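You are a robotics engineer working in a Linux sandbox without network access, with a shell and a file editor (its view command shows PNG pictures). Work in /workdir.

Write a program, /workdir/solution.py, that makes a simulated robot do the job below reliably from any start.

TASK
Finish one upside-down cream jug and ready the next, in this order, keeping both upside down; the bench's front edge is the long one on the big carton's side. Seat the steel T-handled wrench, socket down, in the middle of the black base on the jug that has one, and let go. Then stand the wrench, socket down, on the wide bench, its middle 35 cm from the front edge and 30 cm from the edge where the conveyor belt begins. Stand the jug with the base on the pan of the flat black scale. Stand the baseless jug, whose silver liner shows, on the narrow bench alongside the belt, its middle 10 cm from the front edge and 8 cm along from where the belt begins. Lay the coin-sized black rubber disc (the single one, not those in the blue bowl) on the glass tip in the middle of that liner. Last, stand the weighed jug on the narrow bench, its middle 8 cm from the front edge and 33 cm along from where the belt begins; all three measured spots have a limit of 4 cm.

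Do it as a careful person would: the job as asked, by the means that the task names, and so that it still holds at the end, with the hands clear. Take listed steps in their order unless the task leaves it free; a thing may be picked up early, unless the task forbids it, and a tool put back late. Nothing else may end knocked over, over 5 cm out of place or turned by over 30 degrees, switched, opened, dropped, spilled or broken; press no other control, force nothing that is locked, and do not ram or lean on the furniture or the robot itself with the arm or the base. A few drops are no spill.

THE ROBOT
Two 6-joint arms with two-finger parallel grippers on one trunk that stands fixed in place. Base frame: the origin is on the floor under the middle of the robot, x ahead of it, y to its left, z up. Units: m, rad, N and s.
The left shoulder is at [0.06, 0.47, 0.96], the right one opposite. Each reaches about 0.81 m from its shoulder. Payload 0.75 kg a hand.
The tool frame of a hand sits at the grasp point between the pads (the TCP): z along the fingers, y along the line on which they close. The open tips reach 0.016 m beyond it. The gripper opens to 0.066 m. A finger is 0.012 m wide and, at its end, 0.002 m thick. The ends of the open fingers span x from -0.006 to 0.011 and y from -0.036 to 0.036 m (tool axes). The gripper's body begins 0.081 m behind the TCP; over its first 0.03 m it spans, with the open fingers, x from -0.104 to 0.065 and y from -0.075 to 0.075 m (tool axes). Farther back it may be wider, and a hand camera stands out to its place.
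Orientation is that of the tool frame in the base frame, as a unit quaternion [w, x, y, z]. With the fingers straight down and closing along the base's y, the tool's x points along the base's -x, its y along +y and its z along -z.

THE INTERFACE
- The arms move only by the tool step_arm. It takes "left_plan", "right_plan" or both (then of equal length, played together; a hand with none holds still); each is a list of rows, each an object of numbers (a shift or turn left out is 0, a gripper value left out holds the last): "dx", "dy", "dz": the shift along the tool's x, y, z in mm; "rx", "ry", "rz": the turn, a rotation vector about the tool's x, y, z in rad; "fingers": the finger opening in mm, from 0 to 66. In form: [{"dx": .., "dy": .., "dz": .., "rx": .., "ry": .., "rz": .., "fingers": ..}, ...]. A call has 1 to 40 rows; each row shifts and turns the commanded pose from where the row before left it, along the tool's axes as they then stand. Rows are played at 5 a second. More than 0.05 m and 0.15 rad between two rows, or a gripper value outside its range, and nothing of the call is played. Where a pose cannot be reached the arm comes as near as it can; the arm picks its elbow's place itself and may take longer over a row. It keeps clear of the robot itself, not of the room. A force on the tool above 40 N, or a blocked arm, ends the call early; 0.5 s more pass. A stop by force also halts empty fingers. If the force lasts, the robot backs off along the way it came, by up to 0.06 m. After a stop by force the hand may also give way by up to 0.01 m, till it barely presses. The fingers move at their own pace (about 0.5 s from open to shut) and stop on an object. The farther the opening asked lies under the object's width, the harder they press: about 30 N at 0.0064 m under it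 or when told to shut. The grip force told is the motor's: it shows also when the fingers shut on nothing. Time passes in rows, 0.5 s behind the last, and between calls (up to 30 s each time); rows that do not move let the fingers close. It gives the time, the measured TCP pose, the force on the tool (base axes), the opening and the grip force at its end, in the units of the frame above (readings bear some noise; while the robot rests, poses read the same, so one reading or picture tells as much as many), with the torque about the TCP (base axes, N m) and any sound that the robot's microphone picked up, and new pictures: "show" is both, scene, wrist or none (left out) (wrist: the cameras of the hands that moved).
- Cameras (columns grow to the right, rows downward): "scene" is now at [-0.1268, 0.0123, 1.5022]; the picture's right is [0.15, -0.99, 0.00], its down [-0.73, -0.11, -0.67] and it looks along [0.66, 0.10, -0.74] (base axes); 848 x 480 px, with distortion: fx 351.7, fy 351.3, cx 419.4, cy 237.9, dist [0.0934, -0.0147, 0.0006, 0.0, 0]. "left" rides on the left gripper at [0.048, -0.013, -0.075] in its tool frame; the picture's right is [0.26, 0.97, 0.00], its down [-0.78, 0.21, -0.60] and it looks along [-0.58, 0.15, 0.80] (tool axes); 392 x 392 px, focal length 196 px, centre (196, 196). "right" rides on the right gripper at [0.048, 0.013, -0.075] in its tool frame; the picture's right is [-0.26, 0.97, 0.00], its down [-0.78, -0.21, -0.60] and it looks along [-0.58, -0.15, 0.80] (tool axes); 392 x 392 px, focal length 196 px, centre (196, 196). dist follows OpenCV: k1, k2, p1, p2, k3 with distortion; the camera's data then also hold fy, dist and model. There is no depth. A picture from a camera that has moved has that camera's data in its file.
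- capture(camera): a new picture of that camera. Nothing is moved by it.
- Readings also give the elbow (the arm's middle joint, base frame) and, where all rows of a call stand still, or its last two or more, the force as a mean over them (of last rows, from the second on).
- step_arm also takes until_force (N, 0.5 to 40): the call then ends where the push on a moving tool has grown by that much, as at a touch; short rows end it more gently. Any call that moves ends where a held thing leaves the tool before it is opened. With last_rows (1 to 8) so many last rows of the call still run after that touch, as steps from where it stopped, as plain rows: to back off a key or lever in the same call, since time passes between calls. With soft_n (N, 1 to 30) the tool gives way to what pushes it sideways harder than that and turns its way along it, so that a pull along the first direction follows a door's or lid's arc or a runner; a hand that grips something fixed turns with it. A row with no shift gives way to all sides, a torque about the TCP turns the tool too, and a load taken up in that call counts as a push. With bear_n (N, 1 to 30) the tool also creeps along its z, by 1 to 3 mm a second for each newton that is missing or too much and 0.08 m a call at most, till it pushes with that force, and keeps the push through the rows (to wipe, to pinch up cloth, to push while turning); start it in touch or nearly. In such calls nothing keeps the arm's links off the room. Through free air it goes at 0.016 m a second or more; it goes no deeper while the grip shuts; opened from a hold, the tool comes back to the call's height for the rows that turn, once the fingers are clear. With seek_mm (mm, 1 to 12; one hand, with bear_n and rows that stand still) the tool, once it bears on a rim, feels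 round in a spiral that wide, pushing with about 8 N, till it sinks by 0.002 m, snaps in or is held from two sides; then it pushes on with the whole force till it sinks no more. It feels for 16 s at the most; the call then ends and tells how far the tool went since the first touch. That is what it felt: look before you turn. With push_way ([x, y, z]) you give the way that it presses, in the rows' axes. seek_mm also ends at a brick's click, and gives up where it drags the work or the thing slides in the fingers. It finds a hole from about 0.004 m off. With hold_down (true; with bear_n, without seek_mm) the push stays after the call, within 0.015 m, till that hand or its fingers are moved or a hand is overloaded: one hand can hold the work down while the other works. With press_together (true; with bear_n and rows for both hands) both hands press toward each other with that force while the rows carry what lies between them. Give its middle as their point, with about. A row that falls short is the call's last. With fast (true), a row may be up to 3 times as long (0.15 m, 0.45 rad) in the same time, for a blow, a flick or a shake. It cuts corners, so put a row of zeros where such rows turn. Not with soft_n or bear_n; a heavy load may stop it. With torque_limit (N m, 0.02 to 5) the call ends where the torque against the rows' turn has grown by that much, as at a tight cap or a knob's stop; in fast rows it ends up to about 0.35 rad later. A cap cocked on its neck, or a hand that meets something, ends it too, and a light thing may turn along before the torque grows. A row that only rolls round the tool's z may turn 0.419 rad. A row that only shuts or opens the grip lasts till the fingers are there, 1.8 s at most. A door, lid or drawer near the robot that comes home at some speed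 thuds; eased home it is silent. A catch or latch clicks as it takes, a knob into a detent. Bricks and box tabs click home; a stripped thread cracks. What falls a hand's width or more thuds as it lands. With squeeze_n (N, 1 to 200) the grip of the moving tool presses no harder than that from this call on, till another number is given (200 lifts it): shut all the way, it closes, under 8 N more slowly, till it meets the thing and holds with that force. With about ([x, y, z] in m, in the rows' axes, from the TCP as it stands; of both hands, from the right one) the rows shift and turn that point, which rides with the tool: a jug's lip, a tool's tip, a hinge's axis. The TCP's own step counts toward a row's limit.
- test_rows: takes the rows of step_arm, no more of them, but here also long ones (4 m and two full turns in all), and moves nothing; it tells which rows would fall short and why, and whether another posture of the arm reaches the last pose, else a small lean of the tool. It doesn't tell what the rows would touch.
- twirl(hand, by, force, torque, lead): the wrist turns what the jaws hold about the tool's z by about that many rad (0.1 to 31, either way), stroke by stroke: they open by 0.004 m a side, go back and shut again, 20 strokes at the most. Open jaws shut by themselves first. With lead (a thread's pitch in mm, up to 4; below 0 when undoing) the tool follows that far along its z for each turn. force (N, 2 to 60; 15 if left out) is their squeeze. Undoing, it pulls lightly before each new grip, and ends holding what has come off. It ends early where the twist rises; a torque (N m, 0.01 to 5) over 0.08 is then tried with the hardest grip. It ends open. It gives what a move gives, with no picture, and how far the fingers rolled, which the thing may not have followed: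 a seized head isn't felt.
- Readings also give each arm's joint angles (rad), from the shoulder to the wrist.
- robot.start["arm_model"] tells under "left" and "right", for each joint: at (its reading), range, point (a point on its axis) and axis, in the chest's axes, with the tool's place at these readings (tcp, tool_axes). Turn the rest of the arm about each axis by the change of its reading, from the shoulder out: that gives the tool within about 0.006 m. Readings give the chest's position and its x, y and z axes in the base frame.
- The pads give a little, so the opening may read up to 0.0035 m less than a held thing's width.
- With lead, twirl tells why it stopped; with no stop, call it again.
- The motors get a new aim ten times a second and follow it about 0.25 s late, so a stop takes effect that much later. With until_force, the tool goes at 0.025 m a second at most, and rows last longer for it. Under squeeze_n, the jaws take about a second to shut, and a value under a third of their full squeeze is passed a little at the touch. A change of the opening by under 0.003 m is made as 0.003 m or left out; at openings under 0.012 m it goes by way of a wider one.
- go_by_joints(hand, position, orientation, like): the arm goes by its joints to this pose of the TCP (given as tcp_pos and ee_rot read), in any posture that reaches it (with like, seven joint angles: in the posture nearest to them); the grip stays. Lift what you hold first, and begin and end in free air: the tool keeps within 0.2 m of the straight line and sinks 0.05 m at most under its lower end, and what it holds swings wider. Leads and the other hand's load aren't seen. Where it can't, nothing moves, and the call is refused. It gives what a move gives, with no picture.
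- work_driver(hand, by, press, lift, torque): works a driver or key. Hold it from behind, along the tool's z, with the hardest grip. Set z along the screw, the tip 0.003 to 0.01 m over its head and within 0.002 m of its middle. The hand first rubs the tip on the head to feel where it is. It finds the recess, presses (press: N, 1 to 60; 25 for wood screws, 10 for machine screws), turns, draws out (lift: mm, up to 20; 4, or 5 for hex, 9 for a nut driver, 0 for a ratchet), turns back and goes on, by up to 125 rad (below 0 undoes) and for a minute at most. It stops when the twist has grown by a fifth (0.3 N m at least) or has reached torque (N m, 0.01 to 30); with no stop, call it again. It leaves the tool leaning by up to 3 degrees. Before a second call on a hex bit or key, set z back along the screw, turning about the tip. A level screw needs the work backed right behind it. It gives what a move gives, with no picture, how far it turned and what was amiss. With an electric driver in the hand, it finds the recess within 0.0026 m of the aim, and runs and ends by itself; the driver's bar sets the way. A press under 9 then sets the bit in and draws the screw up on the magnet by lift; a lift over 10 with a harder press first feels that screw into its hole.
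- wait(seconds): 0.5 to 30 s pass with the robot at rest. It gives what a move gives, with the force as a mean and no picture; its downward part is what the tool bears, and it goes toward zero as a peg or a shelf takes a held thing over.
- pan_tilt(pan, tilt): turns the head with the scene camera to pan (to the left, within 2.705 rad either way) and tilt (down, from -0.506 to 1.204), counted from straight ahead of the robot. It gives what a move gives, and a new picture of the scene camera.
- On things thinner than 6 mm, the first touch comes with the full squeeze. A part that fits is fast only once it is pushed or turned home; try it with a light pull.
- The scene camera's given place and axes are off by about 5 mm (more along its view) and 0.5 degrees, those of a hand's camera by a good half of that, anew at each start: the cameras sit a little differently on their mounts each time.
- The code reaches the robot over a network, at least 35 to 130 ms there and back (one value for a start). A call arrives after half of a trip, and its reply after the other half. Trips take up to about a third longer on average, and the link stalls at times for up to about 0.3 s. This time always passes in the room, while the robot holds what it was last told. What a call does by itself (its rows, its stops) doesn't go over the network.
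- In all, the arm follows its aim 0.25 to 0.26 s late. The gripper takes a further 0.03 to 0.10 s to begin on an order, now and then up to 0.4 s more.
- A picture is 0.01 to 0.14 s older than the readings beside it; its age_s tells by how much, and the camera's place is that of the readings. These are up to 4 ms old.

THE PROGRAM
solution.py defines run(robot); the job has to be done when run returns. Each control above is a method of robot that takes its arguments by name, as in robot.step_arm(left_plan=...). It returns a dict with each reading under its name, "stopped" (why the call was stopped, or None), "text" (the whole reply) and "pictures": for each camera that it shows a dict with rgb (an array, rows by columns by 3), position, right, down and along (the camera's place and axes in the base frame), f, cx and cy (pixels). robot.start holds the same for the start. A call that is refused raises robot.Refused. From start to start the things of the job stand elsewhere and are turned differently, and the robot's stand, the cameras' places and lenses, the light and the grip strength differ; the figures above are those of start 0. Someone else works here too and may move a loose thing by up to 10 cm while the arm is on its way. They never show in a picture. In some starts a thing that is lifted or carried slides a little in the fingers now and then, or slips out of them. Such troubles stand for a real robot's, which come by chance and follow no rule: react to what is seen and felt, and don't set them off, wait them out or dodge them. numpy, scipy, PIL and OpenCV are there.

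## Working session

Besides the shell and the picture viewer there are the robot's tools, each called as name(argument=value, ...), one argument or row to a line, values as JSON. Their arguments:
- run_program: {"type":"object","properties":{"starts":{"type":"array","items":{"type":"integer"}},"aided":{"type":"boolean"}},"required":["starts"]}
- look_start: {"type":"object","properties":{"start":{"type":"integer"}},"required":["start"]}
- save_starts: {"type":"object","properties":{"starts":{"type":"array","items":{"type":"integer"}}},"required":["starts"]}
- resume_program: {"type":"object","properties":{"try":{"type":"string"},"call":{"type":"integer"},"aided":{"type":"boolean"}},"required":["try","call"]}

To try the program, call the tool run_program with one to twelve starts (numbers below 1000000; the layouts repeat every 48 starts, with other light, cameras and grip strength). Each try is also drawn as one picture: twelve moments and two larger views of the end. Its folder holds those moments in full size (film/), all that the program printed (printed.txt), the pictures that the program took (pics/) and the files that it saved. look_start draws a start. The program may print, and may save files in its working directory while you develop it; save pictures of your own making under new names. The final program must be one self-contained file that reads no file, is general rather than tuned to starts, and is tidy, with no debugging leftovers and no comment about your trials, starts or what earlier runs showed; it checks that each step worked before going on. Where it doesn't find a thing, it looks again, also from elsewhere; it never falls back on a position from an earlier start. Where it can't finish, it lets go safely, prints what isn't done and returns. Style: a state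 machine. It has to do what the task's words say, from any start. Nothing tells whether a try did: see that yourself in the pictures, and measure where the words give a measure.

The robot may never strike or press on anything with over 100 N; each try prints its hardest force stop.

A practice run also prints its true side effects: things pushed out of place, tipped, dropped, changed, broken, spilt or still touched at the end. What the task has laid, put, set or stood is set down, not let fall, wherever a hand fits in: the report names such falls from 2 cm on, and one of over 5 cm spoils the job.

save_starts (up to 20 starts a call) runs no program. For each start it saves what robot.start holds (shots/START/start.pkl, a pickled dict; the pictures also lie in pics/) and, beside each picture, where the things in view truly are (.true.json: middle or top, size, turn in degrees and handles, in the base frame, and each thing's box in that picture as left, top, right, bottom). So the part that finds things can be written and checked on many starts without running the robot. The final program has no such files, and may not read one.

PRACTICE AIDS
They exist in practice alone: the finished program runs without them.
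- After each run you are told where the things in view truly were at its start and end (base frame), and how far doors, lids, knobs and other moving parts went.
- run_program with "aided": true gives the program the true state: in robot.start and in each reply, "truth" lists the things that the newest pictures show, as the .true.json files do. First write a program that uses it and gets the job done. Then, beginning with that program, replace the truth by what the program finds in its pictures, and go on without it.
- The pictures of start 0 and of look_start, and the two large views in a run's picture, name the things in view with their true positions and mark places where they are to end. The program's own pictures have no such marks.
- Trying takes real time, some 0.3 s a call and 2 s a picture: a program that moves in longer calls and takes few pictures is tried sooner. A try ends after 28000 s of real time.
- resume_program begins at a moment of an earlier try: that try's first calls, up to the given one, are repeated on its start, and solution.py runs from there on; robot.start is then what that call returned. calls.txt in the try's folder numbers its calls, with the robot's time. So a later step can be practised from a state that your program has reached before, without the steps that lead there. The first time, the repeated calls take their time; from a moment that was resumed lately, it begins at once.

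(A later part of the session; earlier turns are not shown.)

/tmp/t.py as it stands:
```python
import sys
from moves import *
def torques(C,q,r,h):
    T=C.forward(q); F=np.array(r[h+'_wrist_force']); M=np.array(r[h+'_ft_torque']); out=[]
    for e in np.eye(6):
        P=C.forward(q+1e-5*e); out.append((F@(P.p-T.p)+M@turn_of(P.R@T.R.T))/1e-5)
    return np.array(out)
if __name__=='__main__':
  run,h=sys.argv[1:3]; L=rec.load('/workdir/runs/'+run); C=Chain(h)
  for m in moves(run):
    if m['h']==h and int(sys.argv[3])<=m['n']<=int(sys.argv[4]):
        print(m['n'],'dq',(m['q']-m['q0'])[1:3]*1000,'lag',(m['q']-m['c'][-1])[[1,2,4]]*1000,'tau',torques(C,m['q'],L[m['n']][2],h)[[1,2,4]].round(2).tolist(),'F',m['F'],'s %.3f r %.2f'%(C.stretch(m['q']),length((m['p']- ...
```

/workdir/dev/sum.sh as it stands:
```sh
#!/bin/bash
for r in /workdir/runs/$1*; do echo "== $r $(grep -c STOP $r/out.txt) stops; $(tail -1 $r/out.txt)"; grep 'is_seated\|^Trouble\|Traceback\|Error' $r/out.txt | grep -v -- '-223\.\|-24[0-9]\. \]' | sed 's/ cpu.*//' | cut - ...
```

```bash
cd /workdir; dev/sum.sh 035 | grep -v look_over | cut -c1-110; awk '/stand_wrench/{f=1} /weigh_jug/{f=0} f' runs/035_start7/out.txt | grep -v ' S ' | cut -c1-140 | head -40;  ./py /tmp/t.py 035_start7 left 60 100 | cut -c1-150 | head -30
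```

```text
== /workdir/runs/035_start13 0 stops; calls 229 clock 444.7
  #54-55 is_seated True true [ 1.2 -0.5  0. ] t0 dyaw 0.0
  #194-195 is_seated True true [-0.9 -0.3  1. ] t0 dyaw -4.0
== /workdir/runs/035_start18 0 stops; calls 330 clock 517.8
  #117-118 is_seated True true [ 0.2 -0.5  0. ] t0 dyaw 0.0
  #295-296 is_seated True true [-0.1  0.3  1. ] t0 dyaw 22.0
== /workdir/runs/035_start26 0 stops; calls 238 clock 427.1
  #69-70 is_seated True true [2.2 1.5 0. ] t0 dyaw -1.0
  #202-203 is_seated True true [-1.  -0.4  1. ] t0 dyaw -8.0
== /workdir/runs/035_start3 0 stops; calls 245 clock 471.4
  #50-51 is_seated True true [0.2 0.5 0. ] t0 dyaw 1.0
Trouble while laying the disc on the glass tip: the disc is not where it was.
  #210-211 is_seated True true [0.4 0.4 1. ] t0 dyaw -40.0
== /workdir/runs/035_start7 14 stops; calls 273 clock 544.6
  #47-48 is_seated True true [ 1.2 -0.5  0. ] t0 dyaw 1.0
Trouble with the wrench: the left arm was stopped: stopped in row 3 (left hand): the force on the tool passed 
Trouble with the wrench: the left arm was stopped: stopped in row 3 (left hand): the force on the tool passed 
Trouble while standing the wrench on the wide bench: the left arm was stopped: stopped in row 3 (left hand): t
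  #237-238 is_seated True true [ 1.  -0.4  1. ] t0 dyaw 28.0
== /workdir/runs/035_start9 0 stops; calls 396 clock 669.8
  #62-63 is_seated True true [0.2 0.5 0. ] t0 dyaw 1.0
Trouble while laying the disc on the glass tip: the disc sits askew in the fingers.
Trouble while laying the disc on the glass tip: the disc sits askew in the fingers.
  #360-361 is_seated True true [-0.5 -0.2  1. ] t0 dyaw -4.0
#48 stand_wrench t=90.1 socket w [ 379. -173. 1000.] y-146 t0 z0.964; based va [ 383. -148.  841.] y78 t0 z0.72; baseless [445.  74. 841.] y
  #50-50 choose left z [0.53, -0.77, -0.36] p [ 329.6 -206.4 1029.1] q [ 72.6  43.7  52.8 -47.1  22.3 -38.7] dyaw 30 q [ 19.7  48.6 100.   -
  #52 find H WrenchedJug 0.73/182 [ 375.4 -167.3  723.8] yaw 80.5 tilt [ 0.7 -0.1] d [1.6 1.5 3.9]
  #54 find H WrenchedJug 0.62/145 [ 378.3 -178.4  720.8] yaw 80.6 tilt [0.3 0.3] d [ 4.6 -7.5 -4.2]
  #50-63 take w 6.5 off [ 6.1 -7.6  0.9] skew [-0.6 -0.2 -0.4] held-nominal [ 1.6 -2.9 -1. ] cpu 2.6
  #66 held H Wrench 0.64/87 [ 381.4 -190.1  995.3] yaw 22.0 tilt [3.1 9.8] d [  8.9 -14.1  -5.4]
  #65-66 check_load w 6.5 socket w [ 383. -173. 1033.] y-150 t11 z0.981 cpu 1.5
  #67 STOP stretch 0.588 the left arm was stopped: stopped in row 6 (left hand): the force on the tool passed its limit at 40 N (the reading
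  #68 STOP stretch 0.590 the left arm was stopped: stopped in row 5 (left hand): the force on the tool passed its limit at 40 N (the reading
  #69 STOP stretch 0.590 the left arm was stopped: stopped in row 5 (left hand): the force on the tool passed its limit at 40 N (the reading
  #70 STOP stretch 0.588 the left arm was stopped: stopped in row 3 (left hand): the force on the tool passed its limit at 40 N (the reading
Trouble with the wrench: the left arm was stopped: stopped in row 3 (left hand): the force on the tool passed its limit at 40 N (the reading
  #73 STOP stretch 0.594 the left arm was stopped: stopped in row 3 (left hand): the force on the tool passed its limit at 40 N (the reading
  #74 STOP stretch 0.594 the left arm was stopped: stopped in row 3 (left hand): the force on the tool passed its limit at 40 N (the reading
  #75 STOP stretch 0.594 the left arm was stopped: stopped in row 3 (left hand): the force on the tool passed its limit at 40 N (the reading
  #76 STOP stretch 0.592 the left arm was stopped: stopped in row 3 (left hand): the force on the tool passed its limit at 40 N (the reading
Trouble with the wrench: the left arm was stopped: stopped in row 3 (left hand): the force on the tool passed its limit at 40 N (the reading
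  #77 STOP stretch 0.592 the left arm was stopped: stopped in row 3 (left hand): the force on the tool passed its limit at 40 N (the reading
  #78 STOP stretch 0.592 the left arm was stopped: stopped in row 5 (left hand): the force on the tool passed its limit at 40 N (the reading
  #79 STOP stretch 0.592 the left arm was stopped: stopped in row 4 (left hand): the force on the tool passed its limit at 40 N (the reading
  #80 STOP stretch 0.592 the left arm was stopped: stopped in row 3 (left hand): the force on the tool passed its limit at 40 N (the reading
Trouble while standing the wrench on the wide bench: the left arm was stopped: stopped in row 3 (left hand): the force on the tool passed it
#80 let_go t=152.3 
  #82 STOP stretch 0.597 the left arm was stopped: stopped in row 1 (left hand): the force on the tool passed its limit at 40 N (the reading
  #84 STOP stretch 0.523 the left arm was stopped: stopped (left hand): the force on the tool passed its limit at 40 N (the readings are fro
  #84-85 by_joints [ 23.5  48.6  78.  -15.  -12.8 -77.7] [ 23.8  48.7  78.9 -17.1 -12.9 -76.2] t 165.2 cpu 0.0
  #87 held H Wrench 0.38/64 [641.4 263.  765.5] yaw 41.6 tilt [-2.3  3.3] d [ -2.  -21.1  -1.1]
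  #86-87 check_load w 6.1 socket w [650. 269. 794.] y-164 t13 z0.733 cpu 1.7
  #89 held H Wrench 0.39/69 [645.9 264.6 747.9] yaw 36.9 tilt [-1.9  3.8] d [ -0.1 -22.4  -1.7]
  #88-89 check_load w 6.1 socket w [654. 271. 777.] y-164 t12 z0.717 cpu 1.6
  #90-94 touch_down True lag [ -5.5   3.2 -10.6] F [-11.7, 5.9, 9.5] cpu 0.0
  #100-101 by_joints [ 25.   38.9 128.9   6.1 -66.4 -95.2] [ 25.   38.8 129.    6.1 -66.7 -95.2] t 192.1 cpu 0.0
#101 stand_wrench t=192.1 socket w [619. 273. 756.] y-170 t0 z0.72; based va [ 384. -148.  841.] y77 t0 z0.72; baseless [445.  74. 841.] y18
  #102-103 by_joints [  5.2   6.4 113.5   4.   18.  -54.8] [  5.4   7.4 113.7   4.6  17.9 -55.6] t 196.0 cpu 0.0
  #105-105 choose left z [0.47, 0.09, -0.88] p [617.5 275.2 782.8] q [ 24.4  46.4  77.  -27.1  35.3  53.4] dyaw -30 q [15.4 48.2 73.4  5.2 3
  #107 find H Wrench 0.84/189 [620.1 274.2 723.2] yaw 9.7 tilt [ 0.4 -0.2] d [0.4 6.9 2.4]
  #109 find H Wrench 0.79/282 [618.9 271.9 722.5] yaw 10.1 tilt [0.3 0.2] d [-0.4 -1.3 -0.4]
  #105-114 take w 7.1 off [ 5.6 -3.   2.6] skew [-0.2  0.1 -0.6] held-nominal [-0.  -0.3  1.6] cpu 0.4
  #117 held H Wrench 0.58/107 [618.5 272.1 752.7] yaw 10.2 tilt [ 0.1 -0.4] d [-0.4  0.3 -0.3]
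  #116-117 check_load w 7.1 socket w [619. 274. 786.] y-170 t0 z0.75 cpu 1.6
60 dq [14. 12.] lag [10.9  3.   2. ] tau [-1.7, 0.05, 0.74] F [-1.9  8.1  1.7] s 0.578 r 0.74 g 0.1
61 dq [-12. -18.] lag [53.8  7.9  8.3] tau [4.76, 2.79, 0.85] F [ 1.  -2.9 -5.7] s 0.580 r 0.74 g 0.1
62 dq [-2. -5.] lag [30.1 -0.9  4.4] tau [2.03, 3.06, 1.56] F [-4.2 13.2 -4.6] s 0.580 r 0.74 g 0.1
63 dq [ 2. -2.] lag [32.1 -2.9 16.4] tau [0.26, 0.01, 0.05] F [-0.6 -2.2  0.2] s 0.580 r 0.74 g 32.6
64 dq [ -2. -94.] lag [76.4 16.1  6.1] tau [9.39, 4.83, 0.62] F [  3.1  -8.9 -11.7] s 0.588 r 0.74 g 32.7
65 dq [0. 0.] lag [52.3  9.   4.6] tau [4.51, 2.35, 0.15] F [ 0.6 -3.7 -6. ] s 0.588 r 0.74 g 33.2
66 dq [ 0. -2.] lag [52.3  7.  11.6] tau [5.05, 3.72, 1.28] F [-0.7  4.8 -8.1] s 0.588 r 0.74 g 32.6
71 dq [ -2. -90.] lag [74.1 20.5 -6.5] tau [12.21, 4.57, -1.06] F [  8.6 -25.  -12.9] s 0.594 r 0.73 g 32.9
72 dq [ 0. -2.] lag [51.4  8.9  1.6] tau [6.14, 0.66, -2.03] F [  9.8 -27.2  -3. ] s 0.594 r 0.73 g 32.5
81 dq [ -2. -95.] lag [77.6 11.   7.8] tau [12.06, 4.64, -0.99] F [  9.2 -24.  -12.4] s 0.597 r 0.72 g 33.2
83 dq [ 42. 365.] lag [ 68.3 -40.   29.6] tau [5.97, -0.81, -1.23] F [30.5 -9.1 -7.2] s 0.568 r 0.74 g 33.2
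86 dq [-87. 477.] lag [66.7  2.9 15.6] tau [9.64, 2.18, 3.51] F [ 14.4  -6.6 -18.7] s 0.409 r 0.60 g 33.2
87 dq [0. 1.] lag [66.7  3.9 13.6] tau [9.32, 2.14, 3.42] F [ 14.1  -5.8 -18. ] s 0.409 r 0.60 g 32.9
88 dq [ 57. -31.] lag [12.8 21.8 13.6] tau [-2.07, 1.47, -0.33] F [-9.8  4.1  7. ] s 0.416 r 0.60 g 32.9
89 dq [ 0. -2.] lag [12.8 19.8 11.6] tau [-1.15, 2.02, -0.02] F [-10.3   3.5   5.5] s 0.416 r 0.60 g 33.2
90 dq [ 35. -21.] lag [13.9 16.4 14.5] tau [-0.84, 2.45, 0.03] F [-11.1   4.7   5.5] s 0.421 r 0.60 g 32.9
91 dq [ 4. -3.] lag [13.8 15.5 20. ] tau [-1.06, 2.11, -0.06] F [-10.    4.9   5.6] s 0.422 r 0.60 g 33.4
92 dq [5. 0.] lag [10.3 19.  16. ] tau [-1.7, 1.69, -0.29] F [-9.8  4.7  6.6] s 0.422 r 0.60 g 32.6
93 dq [ 5. -4.] lag [ 6.7 18.7 11.9] tau [-2.46, 1.46, -0.59] F [-10.7   5.2   8.1] s 0.423 r 0.60 g 33.4
94 dq [ 5. -5.] lag [ 3.1 17.4 11.7] tau [-3.13, 1.34, -0.85] F [-11.7   5.9   9.5] s 0.424 r 0.60 g 33.0
95 dq [2. 0.] lag [28.4  4.2  6.1] tau [2.59, 0.58, 0.92] F [ 3.5 -2.  -5.3] s 0.424 r 0.60 g 32.4
96 dq [0. 0.] lag [28.4  4.2  6.1] tau [-0.15, -0.04, -0.04] F [-0.4 -0.5  0.3] s 0.424 r 0.60 g 1.1
97 dq [-40.  91.] lag [48.2 -2.6 16.8] tau [7.15, 1.01, 2.78] F [ 12.2  -5.5 -15.4] s 0.404 r 0.58 g 0.4
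98 dq [-72. 173.] lag [45.6  2.1 12.6] tau [7.13, 0.98, 3.03] F [ 11.8  -4.2 -15.8] s 0.363 r 0.54 g 0.5
99 dq [-1.  3.] lag [44.6  5.1 11.6] tau [6.93, 1.37, 2.87] F [  9.5  -3.9 -15. ] s 0.362 r 0.54 g 1.0
100 dq [-84. 195.] lag [37.2 -1.4  9.5] tau [5.5, 0.78, 2.55] F [  8.5  -2.5 -12.8] s 0.313 r 0.49 g 0.0
```

```bash
cd /workdir; for r in runs/028* runs/032* runs/034* runs/035*; do awk '/stand_wrench/{f=1} /weigh_jug/{f=0} f' $r/out.txt | awk -v r=${r#runs/} '/choose/&&!c{c=1; s=$0; sub(/.*choose /,"",s); sub(/ dyaw.*/,"",s); gsub(/ +/," ",s); printf "%s %s", r, s} /take w/&&!t{t=1; s=$0; sub(/.*take /,"",s); split(s,a," "); sub(/.*nominal/,"",s); sub(/cpu.*/,"",s); printf " w%s %s",a[2],s} /held H/{if(n<3)printf " %s",$5} /check_load/{if(n++<3){s=$0; sub(/.*\] /,"",s); split(s,a," "); printf ":%s",a[2]}} /STOP/{k++} END{print " stops",k+0}'; done
```

```text
028_start12 left z [0.53, -0.77, -0.36] p [ 480.5 -142.5 1029.3] q [55.5 46.2 48.2 0.3 16.8 89.7] w7.8  [-0.3  0.1  0.1]  0.53/105:t2 0.67/132:t4 0.72/134:t2 stops 6
028_start2 left z [0.48, -0.75, -0.45] p [ 473.7 -82.3 1028.9] q [51.8 34.2 66.5 16.1 17.1 72.2] w7.2  [0.8 0.2 0.1]  0.63/103:t2 0.71/116:t2 0.70/114:t1 stops 0
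028_start6 left z [0.51, -0.78, -0.36] p [ 334.7 -210.4 1029.2] q [ 71.9 44.9 50.6 -41.9 21.6 -44.6] w5.8  [-0.4 -3.  -1.2]  0.71/107:t8 0.68/108:t2 0.74/113:t0 stops 0
032_start0 left z [0.38, -0.85, -0.36] p [ 480.2 -102.7 1029.3] q [49.5 38.9 61.5 53.5 19.1 35.1] w8.1  [-0.6 -0.2  0.2]  0.64/122:t2 0.71/129:t2 0.72/127:t1 stops 0
032_start10 left z [0.51, -0.78, -0.36] p [ 280.5 -201.4 1029.1] q [ 77. 38.7 62. -58.6 21.9 -25.8] w5.3  [-0.1  1.4  0.5]  0.74/82:t4 0.84/92:t2 0.83/90:t2 stops 86
032_start15 left z [0.46, -0.7, -0.54] p [ 440.7 -46.3 1028.7] q [52.5 25.3 78.1 10.1 19.7 78.3] w7.4  [1.6 1.  0.3]  0.69/143:t3 0.42/119:t18 0.54/148:t18 stops 0
032_start2 left z [0.38, -0.85, -0.36] p [ 475.6 -81.8 1029.2] q [48.2 34.8 68.9 63.7 18.8 23.9] w10.0  [ 0.5  0.3 -0.1]  0.58/119:t8 0.68/152:t1 0.68/152:t1 stops 0
032_start4 left z [0.49, -0.74, -0.45] p [ 423. -99.6 1028.9] q [57.8 30.9 72.1 -4.7 14. 95.2] w6.6  [1.2 0.9 0.6]  0.66/107:t2 0.60/99:t3 0.57/91:t3 stops 0
032_start5 left z [0.48, -0.75, -0.45] p [ 298. -150.4 1029. ] q [ 73.2 29.6 74.2 -45.8 19.7 -38.6] w8.3  [-1.3  0.2 -0.3]  0.70/96:t2 0.38/56:t31 0.37/50:t29 stops 0
034_start1 left z [0.64, -0.68, -0.36] p [ 344.1 -106.2 1029.3] q [ 70.4 26. 83.8 -82.2 22. -2.6] w10.6  [0.6 0.2 0.1]  0.69/114:t6 0.58/108:t7 0.61/118:t1 stops 0
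034_start10 left z [0.48, -0.8, -0.36] p [ 280.2 -200.1 1029.1] q [ 76.3 37.9 63.4 -56.7 19.3 -28.4] w7.4  [-0.1  0.4  0.2]  0.74/99:t2 0.75/113:t1 0.73/111:t4 stops 0
034_start12 left z [0.52, -0.77, -0.36] p [ 481. -143.2 1029.3] q [55.4 46.5 47.7 1.8 17.1 88.1] w8.3  [-0.1 -1.  -0.3]  0.54/104:t4 0.74/140:t3 0.73/138:t1 stops 4
034_start6 left z [0.51, -0.78, -0.36] p [ 333.4 -210. 1029.1] q [ 71.8 44.6 51.3 -41.5 21. -45. ] w5.4  [-1.1 -2.2 -0.6]  0.65/88:t5 0.74/102:t1 0.76/104:t2 stops 0
035_start13 left z [0.51, -0.78, -0.36] p [ 289.9 -205.4 1029.3] q [ 76.1 40.2 59.2 -55.1 21.9 -29.8] w5.8  [-0.7  0.4 -0. ]  0.66/76:t2 0.73/84:t2 0.74/84:t2 stops 0
035_start18 left z [0.54, -0.76, -0.36] p [ 289.3 -152.1 1029.1] q [ 75.6 29.6 77.8 -75.8 20.4 -7. ] w7.0  [0.2 0.7 0.8]  0.67/84:t2 0.81/108:t2 0.79/107:t1 stops 0
035_start26 left z [0.58, -0.67, -0.45] p [ 336.2 -100.9 1028.9] q [ 69.9 24.4 82.8 -59.7 21.7 -26.2] w7.2  [-0.6  0.5  0.9]  0.42/81:t19 0.42/69:t16 0.59/103:t16 stops 0
035_start3 left z [0.51, -0.73, -0.45] p [ 478. -91.8 1029. ] q [52.7 36.4 62.5 6.8 18.2 82.5] w7.3  [ 0.3 -0.   0. ]  0.62/117:t3 0.70/129:t2 0.74/137:t2 stops 0
035_start7 left z [0.53, -0.77, -0.36] p [ 329.6 -206.4 1029.1] q [ 72.6 43.7 52.8 -47.1 22.3 -38.7] w6.5  [ 1.6 -2.9 -1. ]  0.64/87:t11 0.38/64:t13 0.39/69:t12 stops 14
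035_start9 left z [0.5, -0.74, -0.45] p [ 428.5 -84.3 1028.9] q [56.5 28.9 75.5 -2.3 12.6 92.5] w7.2  [-0.5  1.3  0.3]  0.71/116:t1 0.71/115:t3 0.66/107:t2 stops 0
```

```bash
cd /workdir && ls && wc -l src/*.py && ls runs | tail -20 && cat dev/sum.sh
```

```text
build.sh
dev
pics
py
runs
shots
solution.py
src
src_bak_0340
src_bak_0430
src_bak_0600
src_bak_0730
src_bak_0840
start0
tab.py
view
  101 src/p0_head.py
  412 src/p1_shapes.py
  242 src/p2_vision.py
  387 src/p3_arm.py
   67 src/p4_holds.py
  411 src/p5_cell.py
  354 src/p6_job.py
 1974 total
029_start6
030_start6
031_start6
032_start0
032_start10
032_start15
032_start2
032_start4
032_start5
033_start0
034_start1
034_start10
034_start12
034_start6
035_start13
035_start18
035_start26
035_start3
035_start7
035_start9
#!/bin/bash
for r in /workdir/runs/$1*; do echo "== $r $(grep -c STOP $r/out.txt) stops; $(tail -1 $r/out.txt)"; grep 'is_seated\|^Trouble\|Traceback\|Error' $r/out.txt | grep -v -- '-223\.\|-24[0-9]\. \]' | sed 's/ cpu.*//' | cut -c1-130; grep '^#.*look_over' $r/out.txt | tail -1 | cut -c1-260; done
```

```bash
cd /workdir && cat src/p0*.py src/p3*.py src/p4*.py
```

```text
"""Finishes one upside-down jug and readies the next, as a state machine.

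The head camera finds the bench and the things. A hand's own camera then measures each thing
against the fingers before it is taken, and every step is checked before the next one begins.
"""
from contextlib import suppress
from copy import copy
from itertools import combinations, groupby, product
from typing import NamedTuple

import cv2
import numpy as np
from scipy.spatial.transform import Rotation

# ---------------------------------------------------------------- geometry

AHEAD, LEFT, UP = np.eye(3)


class Trouble(Exception):
    """A step did not work; the state machine looks again and retries."""


class Refusal(Trouble):
    """The robot did not take a call, and nothing has moved."""


class Overload(Trouble):
    """A move was stopped by force."""


def unit(v):
    return v / np.maximum(np.linalg.norm(v, axis=-1, keepdims=True), 1e-12)


def length(v):
    return np.linalg.norm(v, axis=-1)


def wrap(angle, period=2 * np.pi):
    return (angle + period / 2) % period - period / 2


def turn(vector):
    return cv2.Rodrigues(np.asarray(vector, float))[0]


def turn_of(R):
    return Rotation.from_matrix(R).as_rotvec()


def heading(angle):
    return np.stack([np.cos(angle), np.sin(angle), np.zeros_like(angle, float)], -1)


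def bearing(v):
    return np.arctan2(v[1], v[0])


def grid(*axes):
    return np.stack(np.meshgrid(*axes, indexing="ij"), -1).reshape(-1, len(axes))


class Pose(NamedTuple):
    p: np.ndarray
    R: np.ndarray

    def __matmul__(self, other):
        return Pose(self.p + self.R @ other.p, self.R @ other.R)

    def inverse(self):
        return Pose(-self.R.T @ self.p, self.R.T)

    def put(self, points):
        return points @ self.R.T + self.p

    def local(self, points):
        return (points - self.p) @ self.R

    def shifted(self, by):
        return Pose(self.p + by, self.R)

    def turned(self, by, about):
        R = turn(by)
        return Pose(about + R @ (self.p - about), R @ self.R)

    def yaw(self):
        return bearing(self.R[:, 0])

    def tilt(self):
        """The turn that has taken the z axis away from the vertical."""
        return unit(np.cross(UP, self.R[:, 2])) * np.arccos(np.clip(self.R[2, 2], -1, 1))


def upright(p, yaw=0.0):
    return Pose(np.array(p, float), turn(yaw * UP))


def fingers_down(p, yaw, lean):
    """Fingers down, leaning forward toward the heading yaw and closing across it; the camera is behind."""
    return Pose(np.array(p, float), turn(yaw * UP) @ turn((np.pi - lean) * LEFT))


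# ---------------------------------------------------------------- the arms

SIDE = {"left": 1, "right": -1}
UPPER_ARM, UPPER_BEND, FOREARM, HAND = 0.30585, 0.196, 0.3, 0.1997
LIMITS = np.array([[-3.054, 3.054], [-1.815, 1.221], [0.035, 3.106], [-3.054, 3.054], [-1.832, 2.199], [-3.054, 3.054]])
WIDE_OPEN = 0.066
HIGH = 1.1                     # of the TCP, for travelling over the things


def rot_y(angle):
    c, s = np.cos(angle), np.sin(angle)
    return np.array([[c, 0, s], [0, 1, 0], [-s, 0, c]])


def rot_z(angle):
    c, s = np.cos(angle), np.sin(angle)
    return np.array([[c, -s, 0], [s, c, 0], [0, 0, 1]])


class Chain:
    """The kinematics of one arm."""

    def __init__(self, hand):
        self.shoulder = np.array([0.06, 0.47 * SIDE[hand], 0.96])
        self.mirror = np.where([1, 0, 0, 1, 0, 1], -SIDE[hand], 1.0)

    def links(self, q):
        """The elbow, the wrist and the tool's pose."""
        swivel, shoulder, elbow, roll, bend, spin = q * self.mirror
        elbow_at = self.shoulder + UPPER_ARM * (rot_z(swivel) @ rot_y(shoulder + UPPER_BEND))[:, 2]
        forearm = rot_z(swivel) @ rot_y(shoulder + elbow)
        wrist_at = elbow_at + FOREARM * forearm[:, 2]
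        R = forearm @ rot_z(roll) @ rot_y(bend) @ rot_z(spin)
        return elbow_at, wrist_at, Pose(wrist_at + HAND * R[:, 2], R)

    def forward(self, q):
        return self.links(q)[2]

    def stretch(self, q):
        return length(self.links(q)[1] - self.shoulder)

    def reach(self, q):
        return length((self.forward(q).p - self.shoulder)[:2])

    def levers(self, q, point=np.zeros(3)):
        """How a point of the tool moves with each joint."""
        return (np.array([self.forward(q + 1e-4 * e).put(point) for e in np.eye(6)]) - self.forward(q).put(point)) / 1e-4

    def inverse(self, pose, near=None):
        """Joint angles with the elbow up, or None beyond reach; near picks the wrist's posture."""
        wrist = pose.p - HAND * pose.R[:, 2] - self.shoulder
        d = length(wrist)
        if not 0.12 < d < UPPER_ARM + FOREARM - 0.002:
            return None
        swivel, slope = bearing(wrist), np.arctan2(length(wrist[:2]), wrist[2])
        shoulder = slope - np.arccos((UPPER_ARM ** 2 + d * d - FOREARM ** 2) / (2 * UPPER_ARM * d)) - UPPER_BEND
        pitch = slope + np.arccos((FOREARM ** 2 + d * d - UPPER_ARM ** 2) / (2 * FOREARM * d))
        M = (rot_z(swivel) @ rot_y(pitch)).T @ pose.R
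        roll, bend, spin = bearing(M[:, 2]), np.arccos(np.clip(M[2, 2], -1, 1)), np.arctan2(M[2, 1], -M[2, 0])
        ways = np.array([[swivel, shoulder, pitch - shoulder, roll, bend, spin],
                         [swivel, shoulder, pitch - shoulder, wrap(roll + np.pi), -bend, wrap(spin + np.pi)]]) * self.mirror
        if near is None:
            return min(ways, key=lambda q: abs(q[3]))
        ways[:, 3::2] = near[3::2] + wrap(ways[:, 3::2] - near[3::2])
        return min(ways, key=lambda q: np.abs(q - near).sum())


def margin(q):
    return -1.0 if q is None else min((q - LIMITS[:, 0]).min(), (LIMITS[:, 1] - q).min())


def eased(duration):
    t = np.linspace(0, 1, int(duration * 7.5) + 3)[1:]
    return t * t * (3 - 2 * t)


class Link:
    """The robot and its latest readings."""

    def __init__(self, robot):
        self.robot = robot
        self.now = dict(robot.start)

    def call(self, name, **arguments):
        try:
            reply = getattr(self.robot, name)(**arguments)
        except self.robot.Refused as refusal:
            raise Refusal(f"{name} was refused: {refusal}") from refusal
        self.now.update(reply)
        return reply


class Arm(Chain):
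    """Moves one arm so that the tool, not only its command, follows a path.

    Each joint trails its command by a dead band of friction. The band's middle is learnt from the
    readings, and the command leads the joint by half the band. The tool's true axes differ from the
    read ones by a skew, which is learnt from how upright things look to the hand's camera."""

    BODY = np.vstack([grid([-0.028, 0.028], np.linspace(-0.075, 0.075, 7), [-0.081, -0.112]),
                      grid([-0.104, -0.065], [-0.022, 0.022], [-0.095, -0.125]),
                      grid([0.062], [-0.026, 0.026], [-0.065, -0.095]),
                      grid([-0.03, 0.03], [-0.025, 0.025], [-0.15, -0.2])])

    def __init__(self, link, hand):
        super().__init__(hand)
        self.link, self.hand = link, hand
        self.aim = self.forward(self.joints())
        self.sag = np.zeros(6)
        self.skew = np.eye(3)
        self.mount = None
        self.offset = np.zeros(3)  # where this hand finds things, less where the head finds them
        self.load = None           # what it holds

    def read(self, name):
        return self.link.now[f"{self.hand}_{name}"]

    def joints(self):
        """The joint angles, made finer by the reading of the TCP."""
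        q = np.delete(np.array(self.read("joint angles"), float), 2)
        return q + np.linalg.lstsq(self.levers(q).T, self.read("tcp_pos") - self.forward(q).p, rcond=0.1)[0]

    def read_pose(self):
        return self.forward(self.joints())

    def width(self):
        return self.read("gripper_width")

    def holds(self):
        return bool(self.load) and self.width() > 0.4 * self.load.width

    def is_laden(self):
        return bool(self.load) and not isinstance(self.load.shape, Disc)

    def is_overdrawn(self, q):
        """Whether the load is so far out that the shoulder can hardly lift it."""
        return self.is_laden() and self.reach(q) > 0.64

    def is_taxed(self, q):
        """Whether the friction of shoulder and elbow passes for a hard push if one lifts while the other sinks."""
        return self.stretch(q) > (0.51 if self.is_laden() else 0.575)

    def tool(self, q=None):
        pose = self.read_pose() if q is None else self.forward(q)
        return Pose(pose.p, pose.R @ self.skew)

    def solve(self, tool, near=None):
        return self.inverse(Pose(tool.p, tool.R @ self.skew.T), near)

    def strain(self, tool):
        """How awkward a pose is: near a joint's limit, at full stretch or with a straight wrist."""
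        q = self.solve(tool)
        if margin(q) < 0.06:
            return np.inf
        stretch = self.stretch(q)
        return (4 * max(0.3 - margin(q), 0) + 30 * max(stretch - 0.52, 0) + 200 * max(stretch - 0.58, 0)
                + 4 * max(0.35 - abs(q[4]), 0) * (0.5 + abs(q[3])) + 40 * max(0.2 - abs(q[4]), 0)
                + 0.3 * q[3] ** 2 + 0.05 * q[5] ** 2)

    def level(self, thing):
        """Corrects the skew by a thing that is known to be upright, and gives that thing's corrected pose."""
        tool = self.tool()
        skew = turn_of(self.read_pose().R.T @ turn(-thing.tilt()) @ tool.R)
        self.skew = turn(skew * min(1.0, 0.14 / max(length(skew), 1e-6)))
        return self.tool() @ tool.inverse() @ thing

    def body(self, q):
        """Points on the hand and the forearm."""
        elbow, wrist, _ = self.links(q)
        forearm = np.linspace(elbow, wrist, 7) - 0.035 * UP
        return np.vstack([self.tool(q).put(self.BODY), forearm])

    def friction(self, q):
        """Middle and half width of each joint's dead band."""
        _, wrist, tool = self.links(q)
        reach = length(((tool.p + wrist) / 2 - self.shoulder)[:2])
        middle = self.sag + np.array([0, 0.005 + 0.03 * reach, 0.003, 0, 0.001, 0])
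        if self.is_laden():
            middle += self.reach(q) * np.array([0, 0.03, 0.006, 0, 0, 0])
        return middle, np.array([0.003, 0.002 + 0.039 * reach, 0.008, 0.0025, 0.0045, 0.003])

    def lag(self):
        q = self.joints()
        commanded = self.inverse(self.aim, q)
        return self.friction(q)[0] if commanded is None else np.clip(q - commanded, -0.08, 0.08)

    def call(self, name, **arguments):
        reply = self.link.call(name, **arguments)
        if reply["stopped"]:
            self.aim = self.read_pose()
            kind = Overload if "force" in reply["stopped"] else Trouble
            raise kind(f"the {self.hand} arm was stopped: {reply['stopped']}")
        return reply

    def send(self, poses, fingers=None, rest=0, **options):
        rows = []
        for pose in poses:
            step = self.aim.inverse() @ pose
            spin = turn_of(step.R)
            parts = int(max(length(step.p) / 0.045, length(spin) / 0.14)) + 1
            for k in range(parts):
                shift = turn(spin * k / parts).T @ step.p * 1000 / parts
                rows.append(dict(zip(("dx", "dy", "dz", "rx", "ry", "rz"), np.r_[shift, spin / parts].tolist())))
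            self.aim = pose
        rows += [{"dx": 0.0} for _ in range(rest)]
        if fingers is not None:
            rows[0]["fingers"] = float(fingers * 1000)
        for first in range(0, len(rows), 40):
            reply = self.call("step_arm", **{self.hand + "_plan": rows[first:first + 40]}, **options)
            if "out of reach" in reply["text"]:
                self.aim = self.read_pose()
                self.reset()
                raise Trouble(f"the {self.hand} arm fell short")
        return reply

    def by_joints(self, q):
        q = q - self.friction(q)[0]
        pose = self.forward(q)
        self.call("go_by_joints", hand=self.hand, position=pose.p.tolist(), like=np.insert(q, 2, 0.0).tolist(),
                  orientation=np.roll(Rotation.from_matrix(pose.R).as_quat(), 1).tolist())
        self.aim = pose

    def reset(self):
        """Makes the commanded pose known exactly, from which the rows are counted."""
        with suppress(Refusal):
            self.by_joints(self.joints())

    def relax(self):
        """Puts the command in the middle of the dead bands, so that the arm stays put when the fingers move."""
        q = self.joints()
        self.send([self.forward(q - self.friction(q)[0])])

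    def follow(self, path, **options):
        """Plays a path, and resumes it after a stop that the joints' friction may have caused."""
        for _ in range(3):
            try:
                return self.play(self.stairs(path), **options)
            except Overload:
                q = self.joints()
                if not self.is_taxed(q) or (self.load and not self.holds()):
                    raise
                path = path[np.argmin(length(np.array(path) - q)):]
                path = self.swung(q, path[0], 0.08) + path[1:]
        return self.play(self.stairs(path), **options)

    def stairs(self, path):
        """The path with a taxed shoulder and elbow taking turns where they would work against each other."""
        points, rows = np.array([self.joints(), *path]), []
        steps = np.diff(points, axis=0)[:, 1:3] * [0.6, 0.35]
        rise = 0.02 if self.load and isinstance(self.load.shape, Jug) else 0.04
        for opposed, part in groupby(range(len(path)), lambda k: steps[k].prod() < 0 and self.is_taxed(path[k])):
            part = list(part)
            if not opposed:
                rows += [path[k] for k in part]
                continue
            climbed = np.r_[0, np.cumsum(np.abs(steps[part]).min(1))]
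            marks = np.linspace(0, climbed[-1], int(climbed[-1] / rise) + 2)
            corners = np.column_stack([np.interp(marks, climbed, joint) for joint in points[part[0]:part[-1] + 2].T])
            for a, b in zip(corners, corners[1:]):
                top = (a + b) / 2
                lifted = top[1:3] - np.minimum(a, b)[1:3]
                top += [0, *-lifted, 0, lifted.sum() * np.cos(top[3]), 0]
                rows += self.swung(a, top, 0.08) + self.swung(top, b, 0.08)
        return rows

    def play(self, path, **options):
        """Plays a list of joint angles, one a row. A taxed shoulder or elbow that rests leans the other's way."""
        before, lag = self.joints(), self.lag()
        q, way, poses = before, np.zeros(6), []
        for goal in path:
            moving = np.abs(goal - q) > 0.0015
            way, q = np.where(moving, np.sign(goal - q), way), np.where(moving, goal, q)
            if moving[1] != moving[2] and self.is_taxed(goal):
                way[1:3] = way[1:3] @ moving[1:3] * np.where(moving[1:3], 1, [0.9, 1.2])
            middle, half = self.friction(goal)
            lag = np.where(way == 0, lag, middle - way * half)
            poses.append(self.forward(goal - lag))
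        reply = self.send(poses, **options)
        lag, (middle, half) = self.lag(), self.friction(path[-1])
        slid = (self.joints() - before) * way > 0.004
        self.sag += 0.5 * (np.where(slid, lag + way * half, np.clip(middle, lag - half, lag + half)) - middle)
        return reply

    def swing(self, path, **options):
        """Follows a path in free air. Rows cannot take the wrist through its straight posture; the joints can."""
        for bent, part in groupby(range(len(path)), lambda k: abs(path[k][4]) > 0.17):
            part = list(part)
            if not bent:
                with suppress(Refusal):
                    self.by_joints(path[min(part[-1] + 1, len(path) - 1)])
                    continue
            self.follow([path[k] for k in part], **options)

    def straight(self, q, tools, speed):
        """Joint angles from q along straight lines through the tool poses, or None."""
        poses = [self.tool(q), *tools]
        legs = [(a, b.p - a.p, turn_of(a.R.T @ b.R)) for a, b in zip(poses, poses[1:])]
        ends = np.cumsum([max(length(shift), length(spin) / 5, 1e-4) / speed for _, shift, spin in legs])
        path = []
        for s in np.interp(eased(ends[-1]) * ends[-1], np.r_[0, ends], np.arange(len(legs) + 1)):
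            k = min(int(s), len(legs) - 1)
            start, shift, spin = legs[k]
            before, q = q, self.solve(Pose(start.p + shift * (s - k), start.R @ turn(spin * (s - k))), q)
            if margin(q) < 0.01 or np.abs(q - before).max() > 0.5:
                return None
            path.append(q)
        return path

    def swung(self, q, goal, speed):
        """Joint angles from q to the goal's, each joint going evenly."""
        duration = np.max(np.abs(goal - q) * [0.5, 0.5, 0.4, 0.2, 0.25, 0.2]) / speed
        return [q + (goal - q) * s for s in eased(duration)]

    def move(self, *tools, speed=0.12, **options):
        path = self.straight(self.joints(), tools, speed)
        if path is None:
            raise Trouble(f"the {self.hand} arm cannot reach {np.round(tools[-1].p, 2)}")
        return self.follow(path, **options)

    def rise(self, height):
        """Lifts the tool; where the shoulder is too weak for that, by the elbow."""
        q = self.joints()
        shift = self.links(q - [0, 0, height / FOREARM, 0, 0, 0])[1] - self.links(q)[1]
        lifted = self.solve(self.tool().shifted(shift), q)
        if self.is_overdrawn(q) and margin(lifted) > 0.01:
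            self.follow(self.swung(q, lifted, 0.05))
        else:
            self.move(self.tool().shifted(height * UP), speed=0.05)
        if self.is_taxed(self.joints()):
            self.relax()

    def inch(self, shift, lip=-1.0):
        """Shifts the load finely: sideways by swivel and wrist and, while it is true sideways, down by the shoulder.

        The joints move in jerks, so each step goes by the readings. The last part of the way, as long as lip,
        is not steered. It ends where the load is held up."""
        foot, q, way = self.load.pose.p, self.joints(), np.zeros(6)
        goal, command = self.tool().put(foot) + shift, q - self.lag()
        for _ in range(30):
            before, q = q, self.joints()
            miss, levers = goal - self.tool(q).put(foot), self.levers(q, self.skew @ foot)
            need, (middle, half) = np.zeros(6), self.friction(q)
            if -miss[2] > lip:
                need[[0, 4]] = np.linalg.solve(levers[[0, 4], :2].T, miss[:2])
            aside, lead = np.abs(need) * length(levers), command - q + middle
            pushed = np.sign(need) * (aside > 0.0006)
            if shift[2] < 0 and miss[2] < -0.001 and lead[1] < half[1] + 0.014 and aside.max() < 0.001:
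                pushed[1], need[1] = 1, miss[2] / levers[1, 2]
            if not pushed.any() and not way.any():
                return
            lead = np.maximum(pushed * lead, 0.4 * half) + np.clip(0.6 * np.abs(need), 0.0015, 0.004)
            held = command - np.where(way == 0, q - before, 0.004 * way)
            command, way = np.where(pushed == 0, held, q - middle + pushed * lead), pushed
            self.send([self.forward(command)])

    def settle(self, tool, within):
        for _ in range(4):
            miss = self.tool().inverse() @ tool
            if length(miss.p) < within and length(turn_of(miss.R)) < 10 * within:
                break
            self.move(tool, speed=0.04)

    def touch_down(self, press, most):
        """Sinks in small steps till the tool stays behind its command by press more than it did in the air."""
        start, least = self.aim.p[2], np.inf
        self.move(self.tool().shifted(-0.003 * UP), speed=0.02)
        while start - self.aim.p[2] < most + press + 0.03:
            behind = self.read_pose().p[2] - self.aim.p[2]
            least = min(least, behind)
            if behind - least > press or self.read("wrist_force")[2] > 18:
                return True
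            self.send([self.aim.shifted(-0.003 * UP)])
        return False

    def grip(self, opening, force=200):
        self.send([], fingers=opening, rest=6, squeeze_n=force)
        return self.width()

    def picture(self):
        return self.send([], rest=1, show="wrist")["pictures"].get(self.hand) or \
            self.link.call("capture", camera=self.hand)["pictures"][self.hand]

    def look(self):
        picture, tool = self.picture(), self.tool()
        return View(picture, tool @ self.mount).without((Fingers(self.width()), tool))


# ---------------------------------------------------------------- ways of holding the things

class Hold(NamedTuple):
    tool: Pose       # in the thing's frame
    opening: float   # of the fingers on the way in and out
    widths: tuple    # least and most that they may read when shut on it
    cost: float
    force: float = 200.0
    play: float = np.pi    # how far the thing may swing in it and still be handled well


class Load(NamedTuple):
    name: str
    shape: Shape
    hold: Hold
    pose: Pose       # in the tool's frame
    origin: Pose     # where it was taken
    width: float     # of the fingers on it
    sag: np.ndarray  # of the arm without it
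    is_askew: bool = False


def backed(tool, distance):
    return tool.shifted(-distance * tool.R[:, 2])


def pinch(point, yaw, lean, x=0.004):
    """Fingers down with their tips at the point: the tips' middle, or the place x on them."""
    tool = fingers_down(point, yaw, lean)
    return tool.shifted(-tool.R @ [x, 0.0, 0.016])


def wrench_holds():
    """On the rod: from above at its middle, or from the side next to the socket."""
    for yaw in (0.0, np.pi):
        for lean in (0.25, 0.35, 0.5):
            tool = fingers_down(Wrench.ROD_HEIGHT * UP, yaw, lean)
            yield Hold(tool.shifted(-tool.R @ [0.002, 0.0, -0.005]), 0.03, (0.004, 0.012), 2 * abs(lean - 0.35))
        for side, slant, lean in grid([1, -1], np.linspace(-0.45, 0.45, 7), [1.0, 1.1, 1.2, 1.3]):
            rod, z = heading(yaw), fingers_down(np.zeros(3), yaw + side * np.pi / 2 + slant, lean).R[:, 2]
            y = unit(np.cross(rod, z))
            tool = Pose(0.055 * rod + Wrench.ROD_HEIGHT * UP + 0.003 * z, np.column_stack([np.cross(y, z), y, z]))
            yield Hold(tool, 0.04, (0.004, 0.012), 2 + 2 * abs(slant) + 6 * abs(1.2 - lean))


def rim_holds(radius, depth, azimuths, opening, widths):
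    """Across a ring or a wall, the fingers leaning along it."""
    for azimuth, side, lean in grid(azimuths, [1, -1], [0.0, 0.15, 0.3, 0.45, 0.6]):
        tool = pinch(radius * heading(azimuth) + depth * UP, azimuth + side * np.pi / 2, lean)
        yield Hold(tool, opening, widths, 10 * (lean - 0.1) ** 2)


def disc_holds():
    """Lightly across its rim, for the rubber gives, with the tips' lower corners beside its middle."""
    for yaw, lean in grid(np.arange(24) * np.pi / 12, [0.1, 0.2, 0.3, 0.45, 0.6]):
        yield Hold(pinch(np.zeros(3), yaw, lean, 0.008), 0.042, (0.019, 0.031), 12 * (lean - 0.22) ** 2, 5.0, 0.24)


HOLDS = {
    "wrench": list(wrench_holds()),
    "based": list(rim_holds(0.048, BasedJug.SEAT + 0.003, [np.pi / 4 + k * np.pi / 2 + d for k in range(4)
                                                             for d in (-0.3, 0.0, 0.3)], 0.044, (0.017, 0.027))),
    "baseless": list(rim_holds(0.074, Jug.top - 0.03, np.arange(1, 16) * np.pi / 8, 0.036, (0.0012, 0.008))),
    "disc": list(disc_holds()),
}
```

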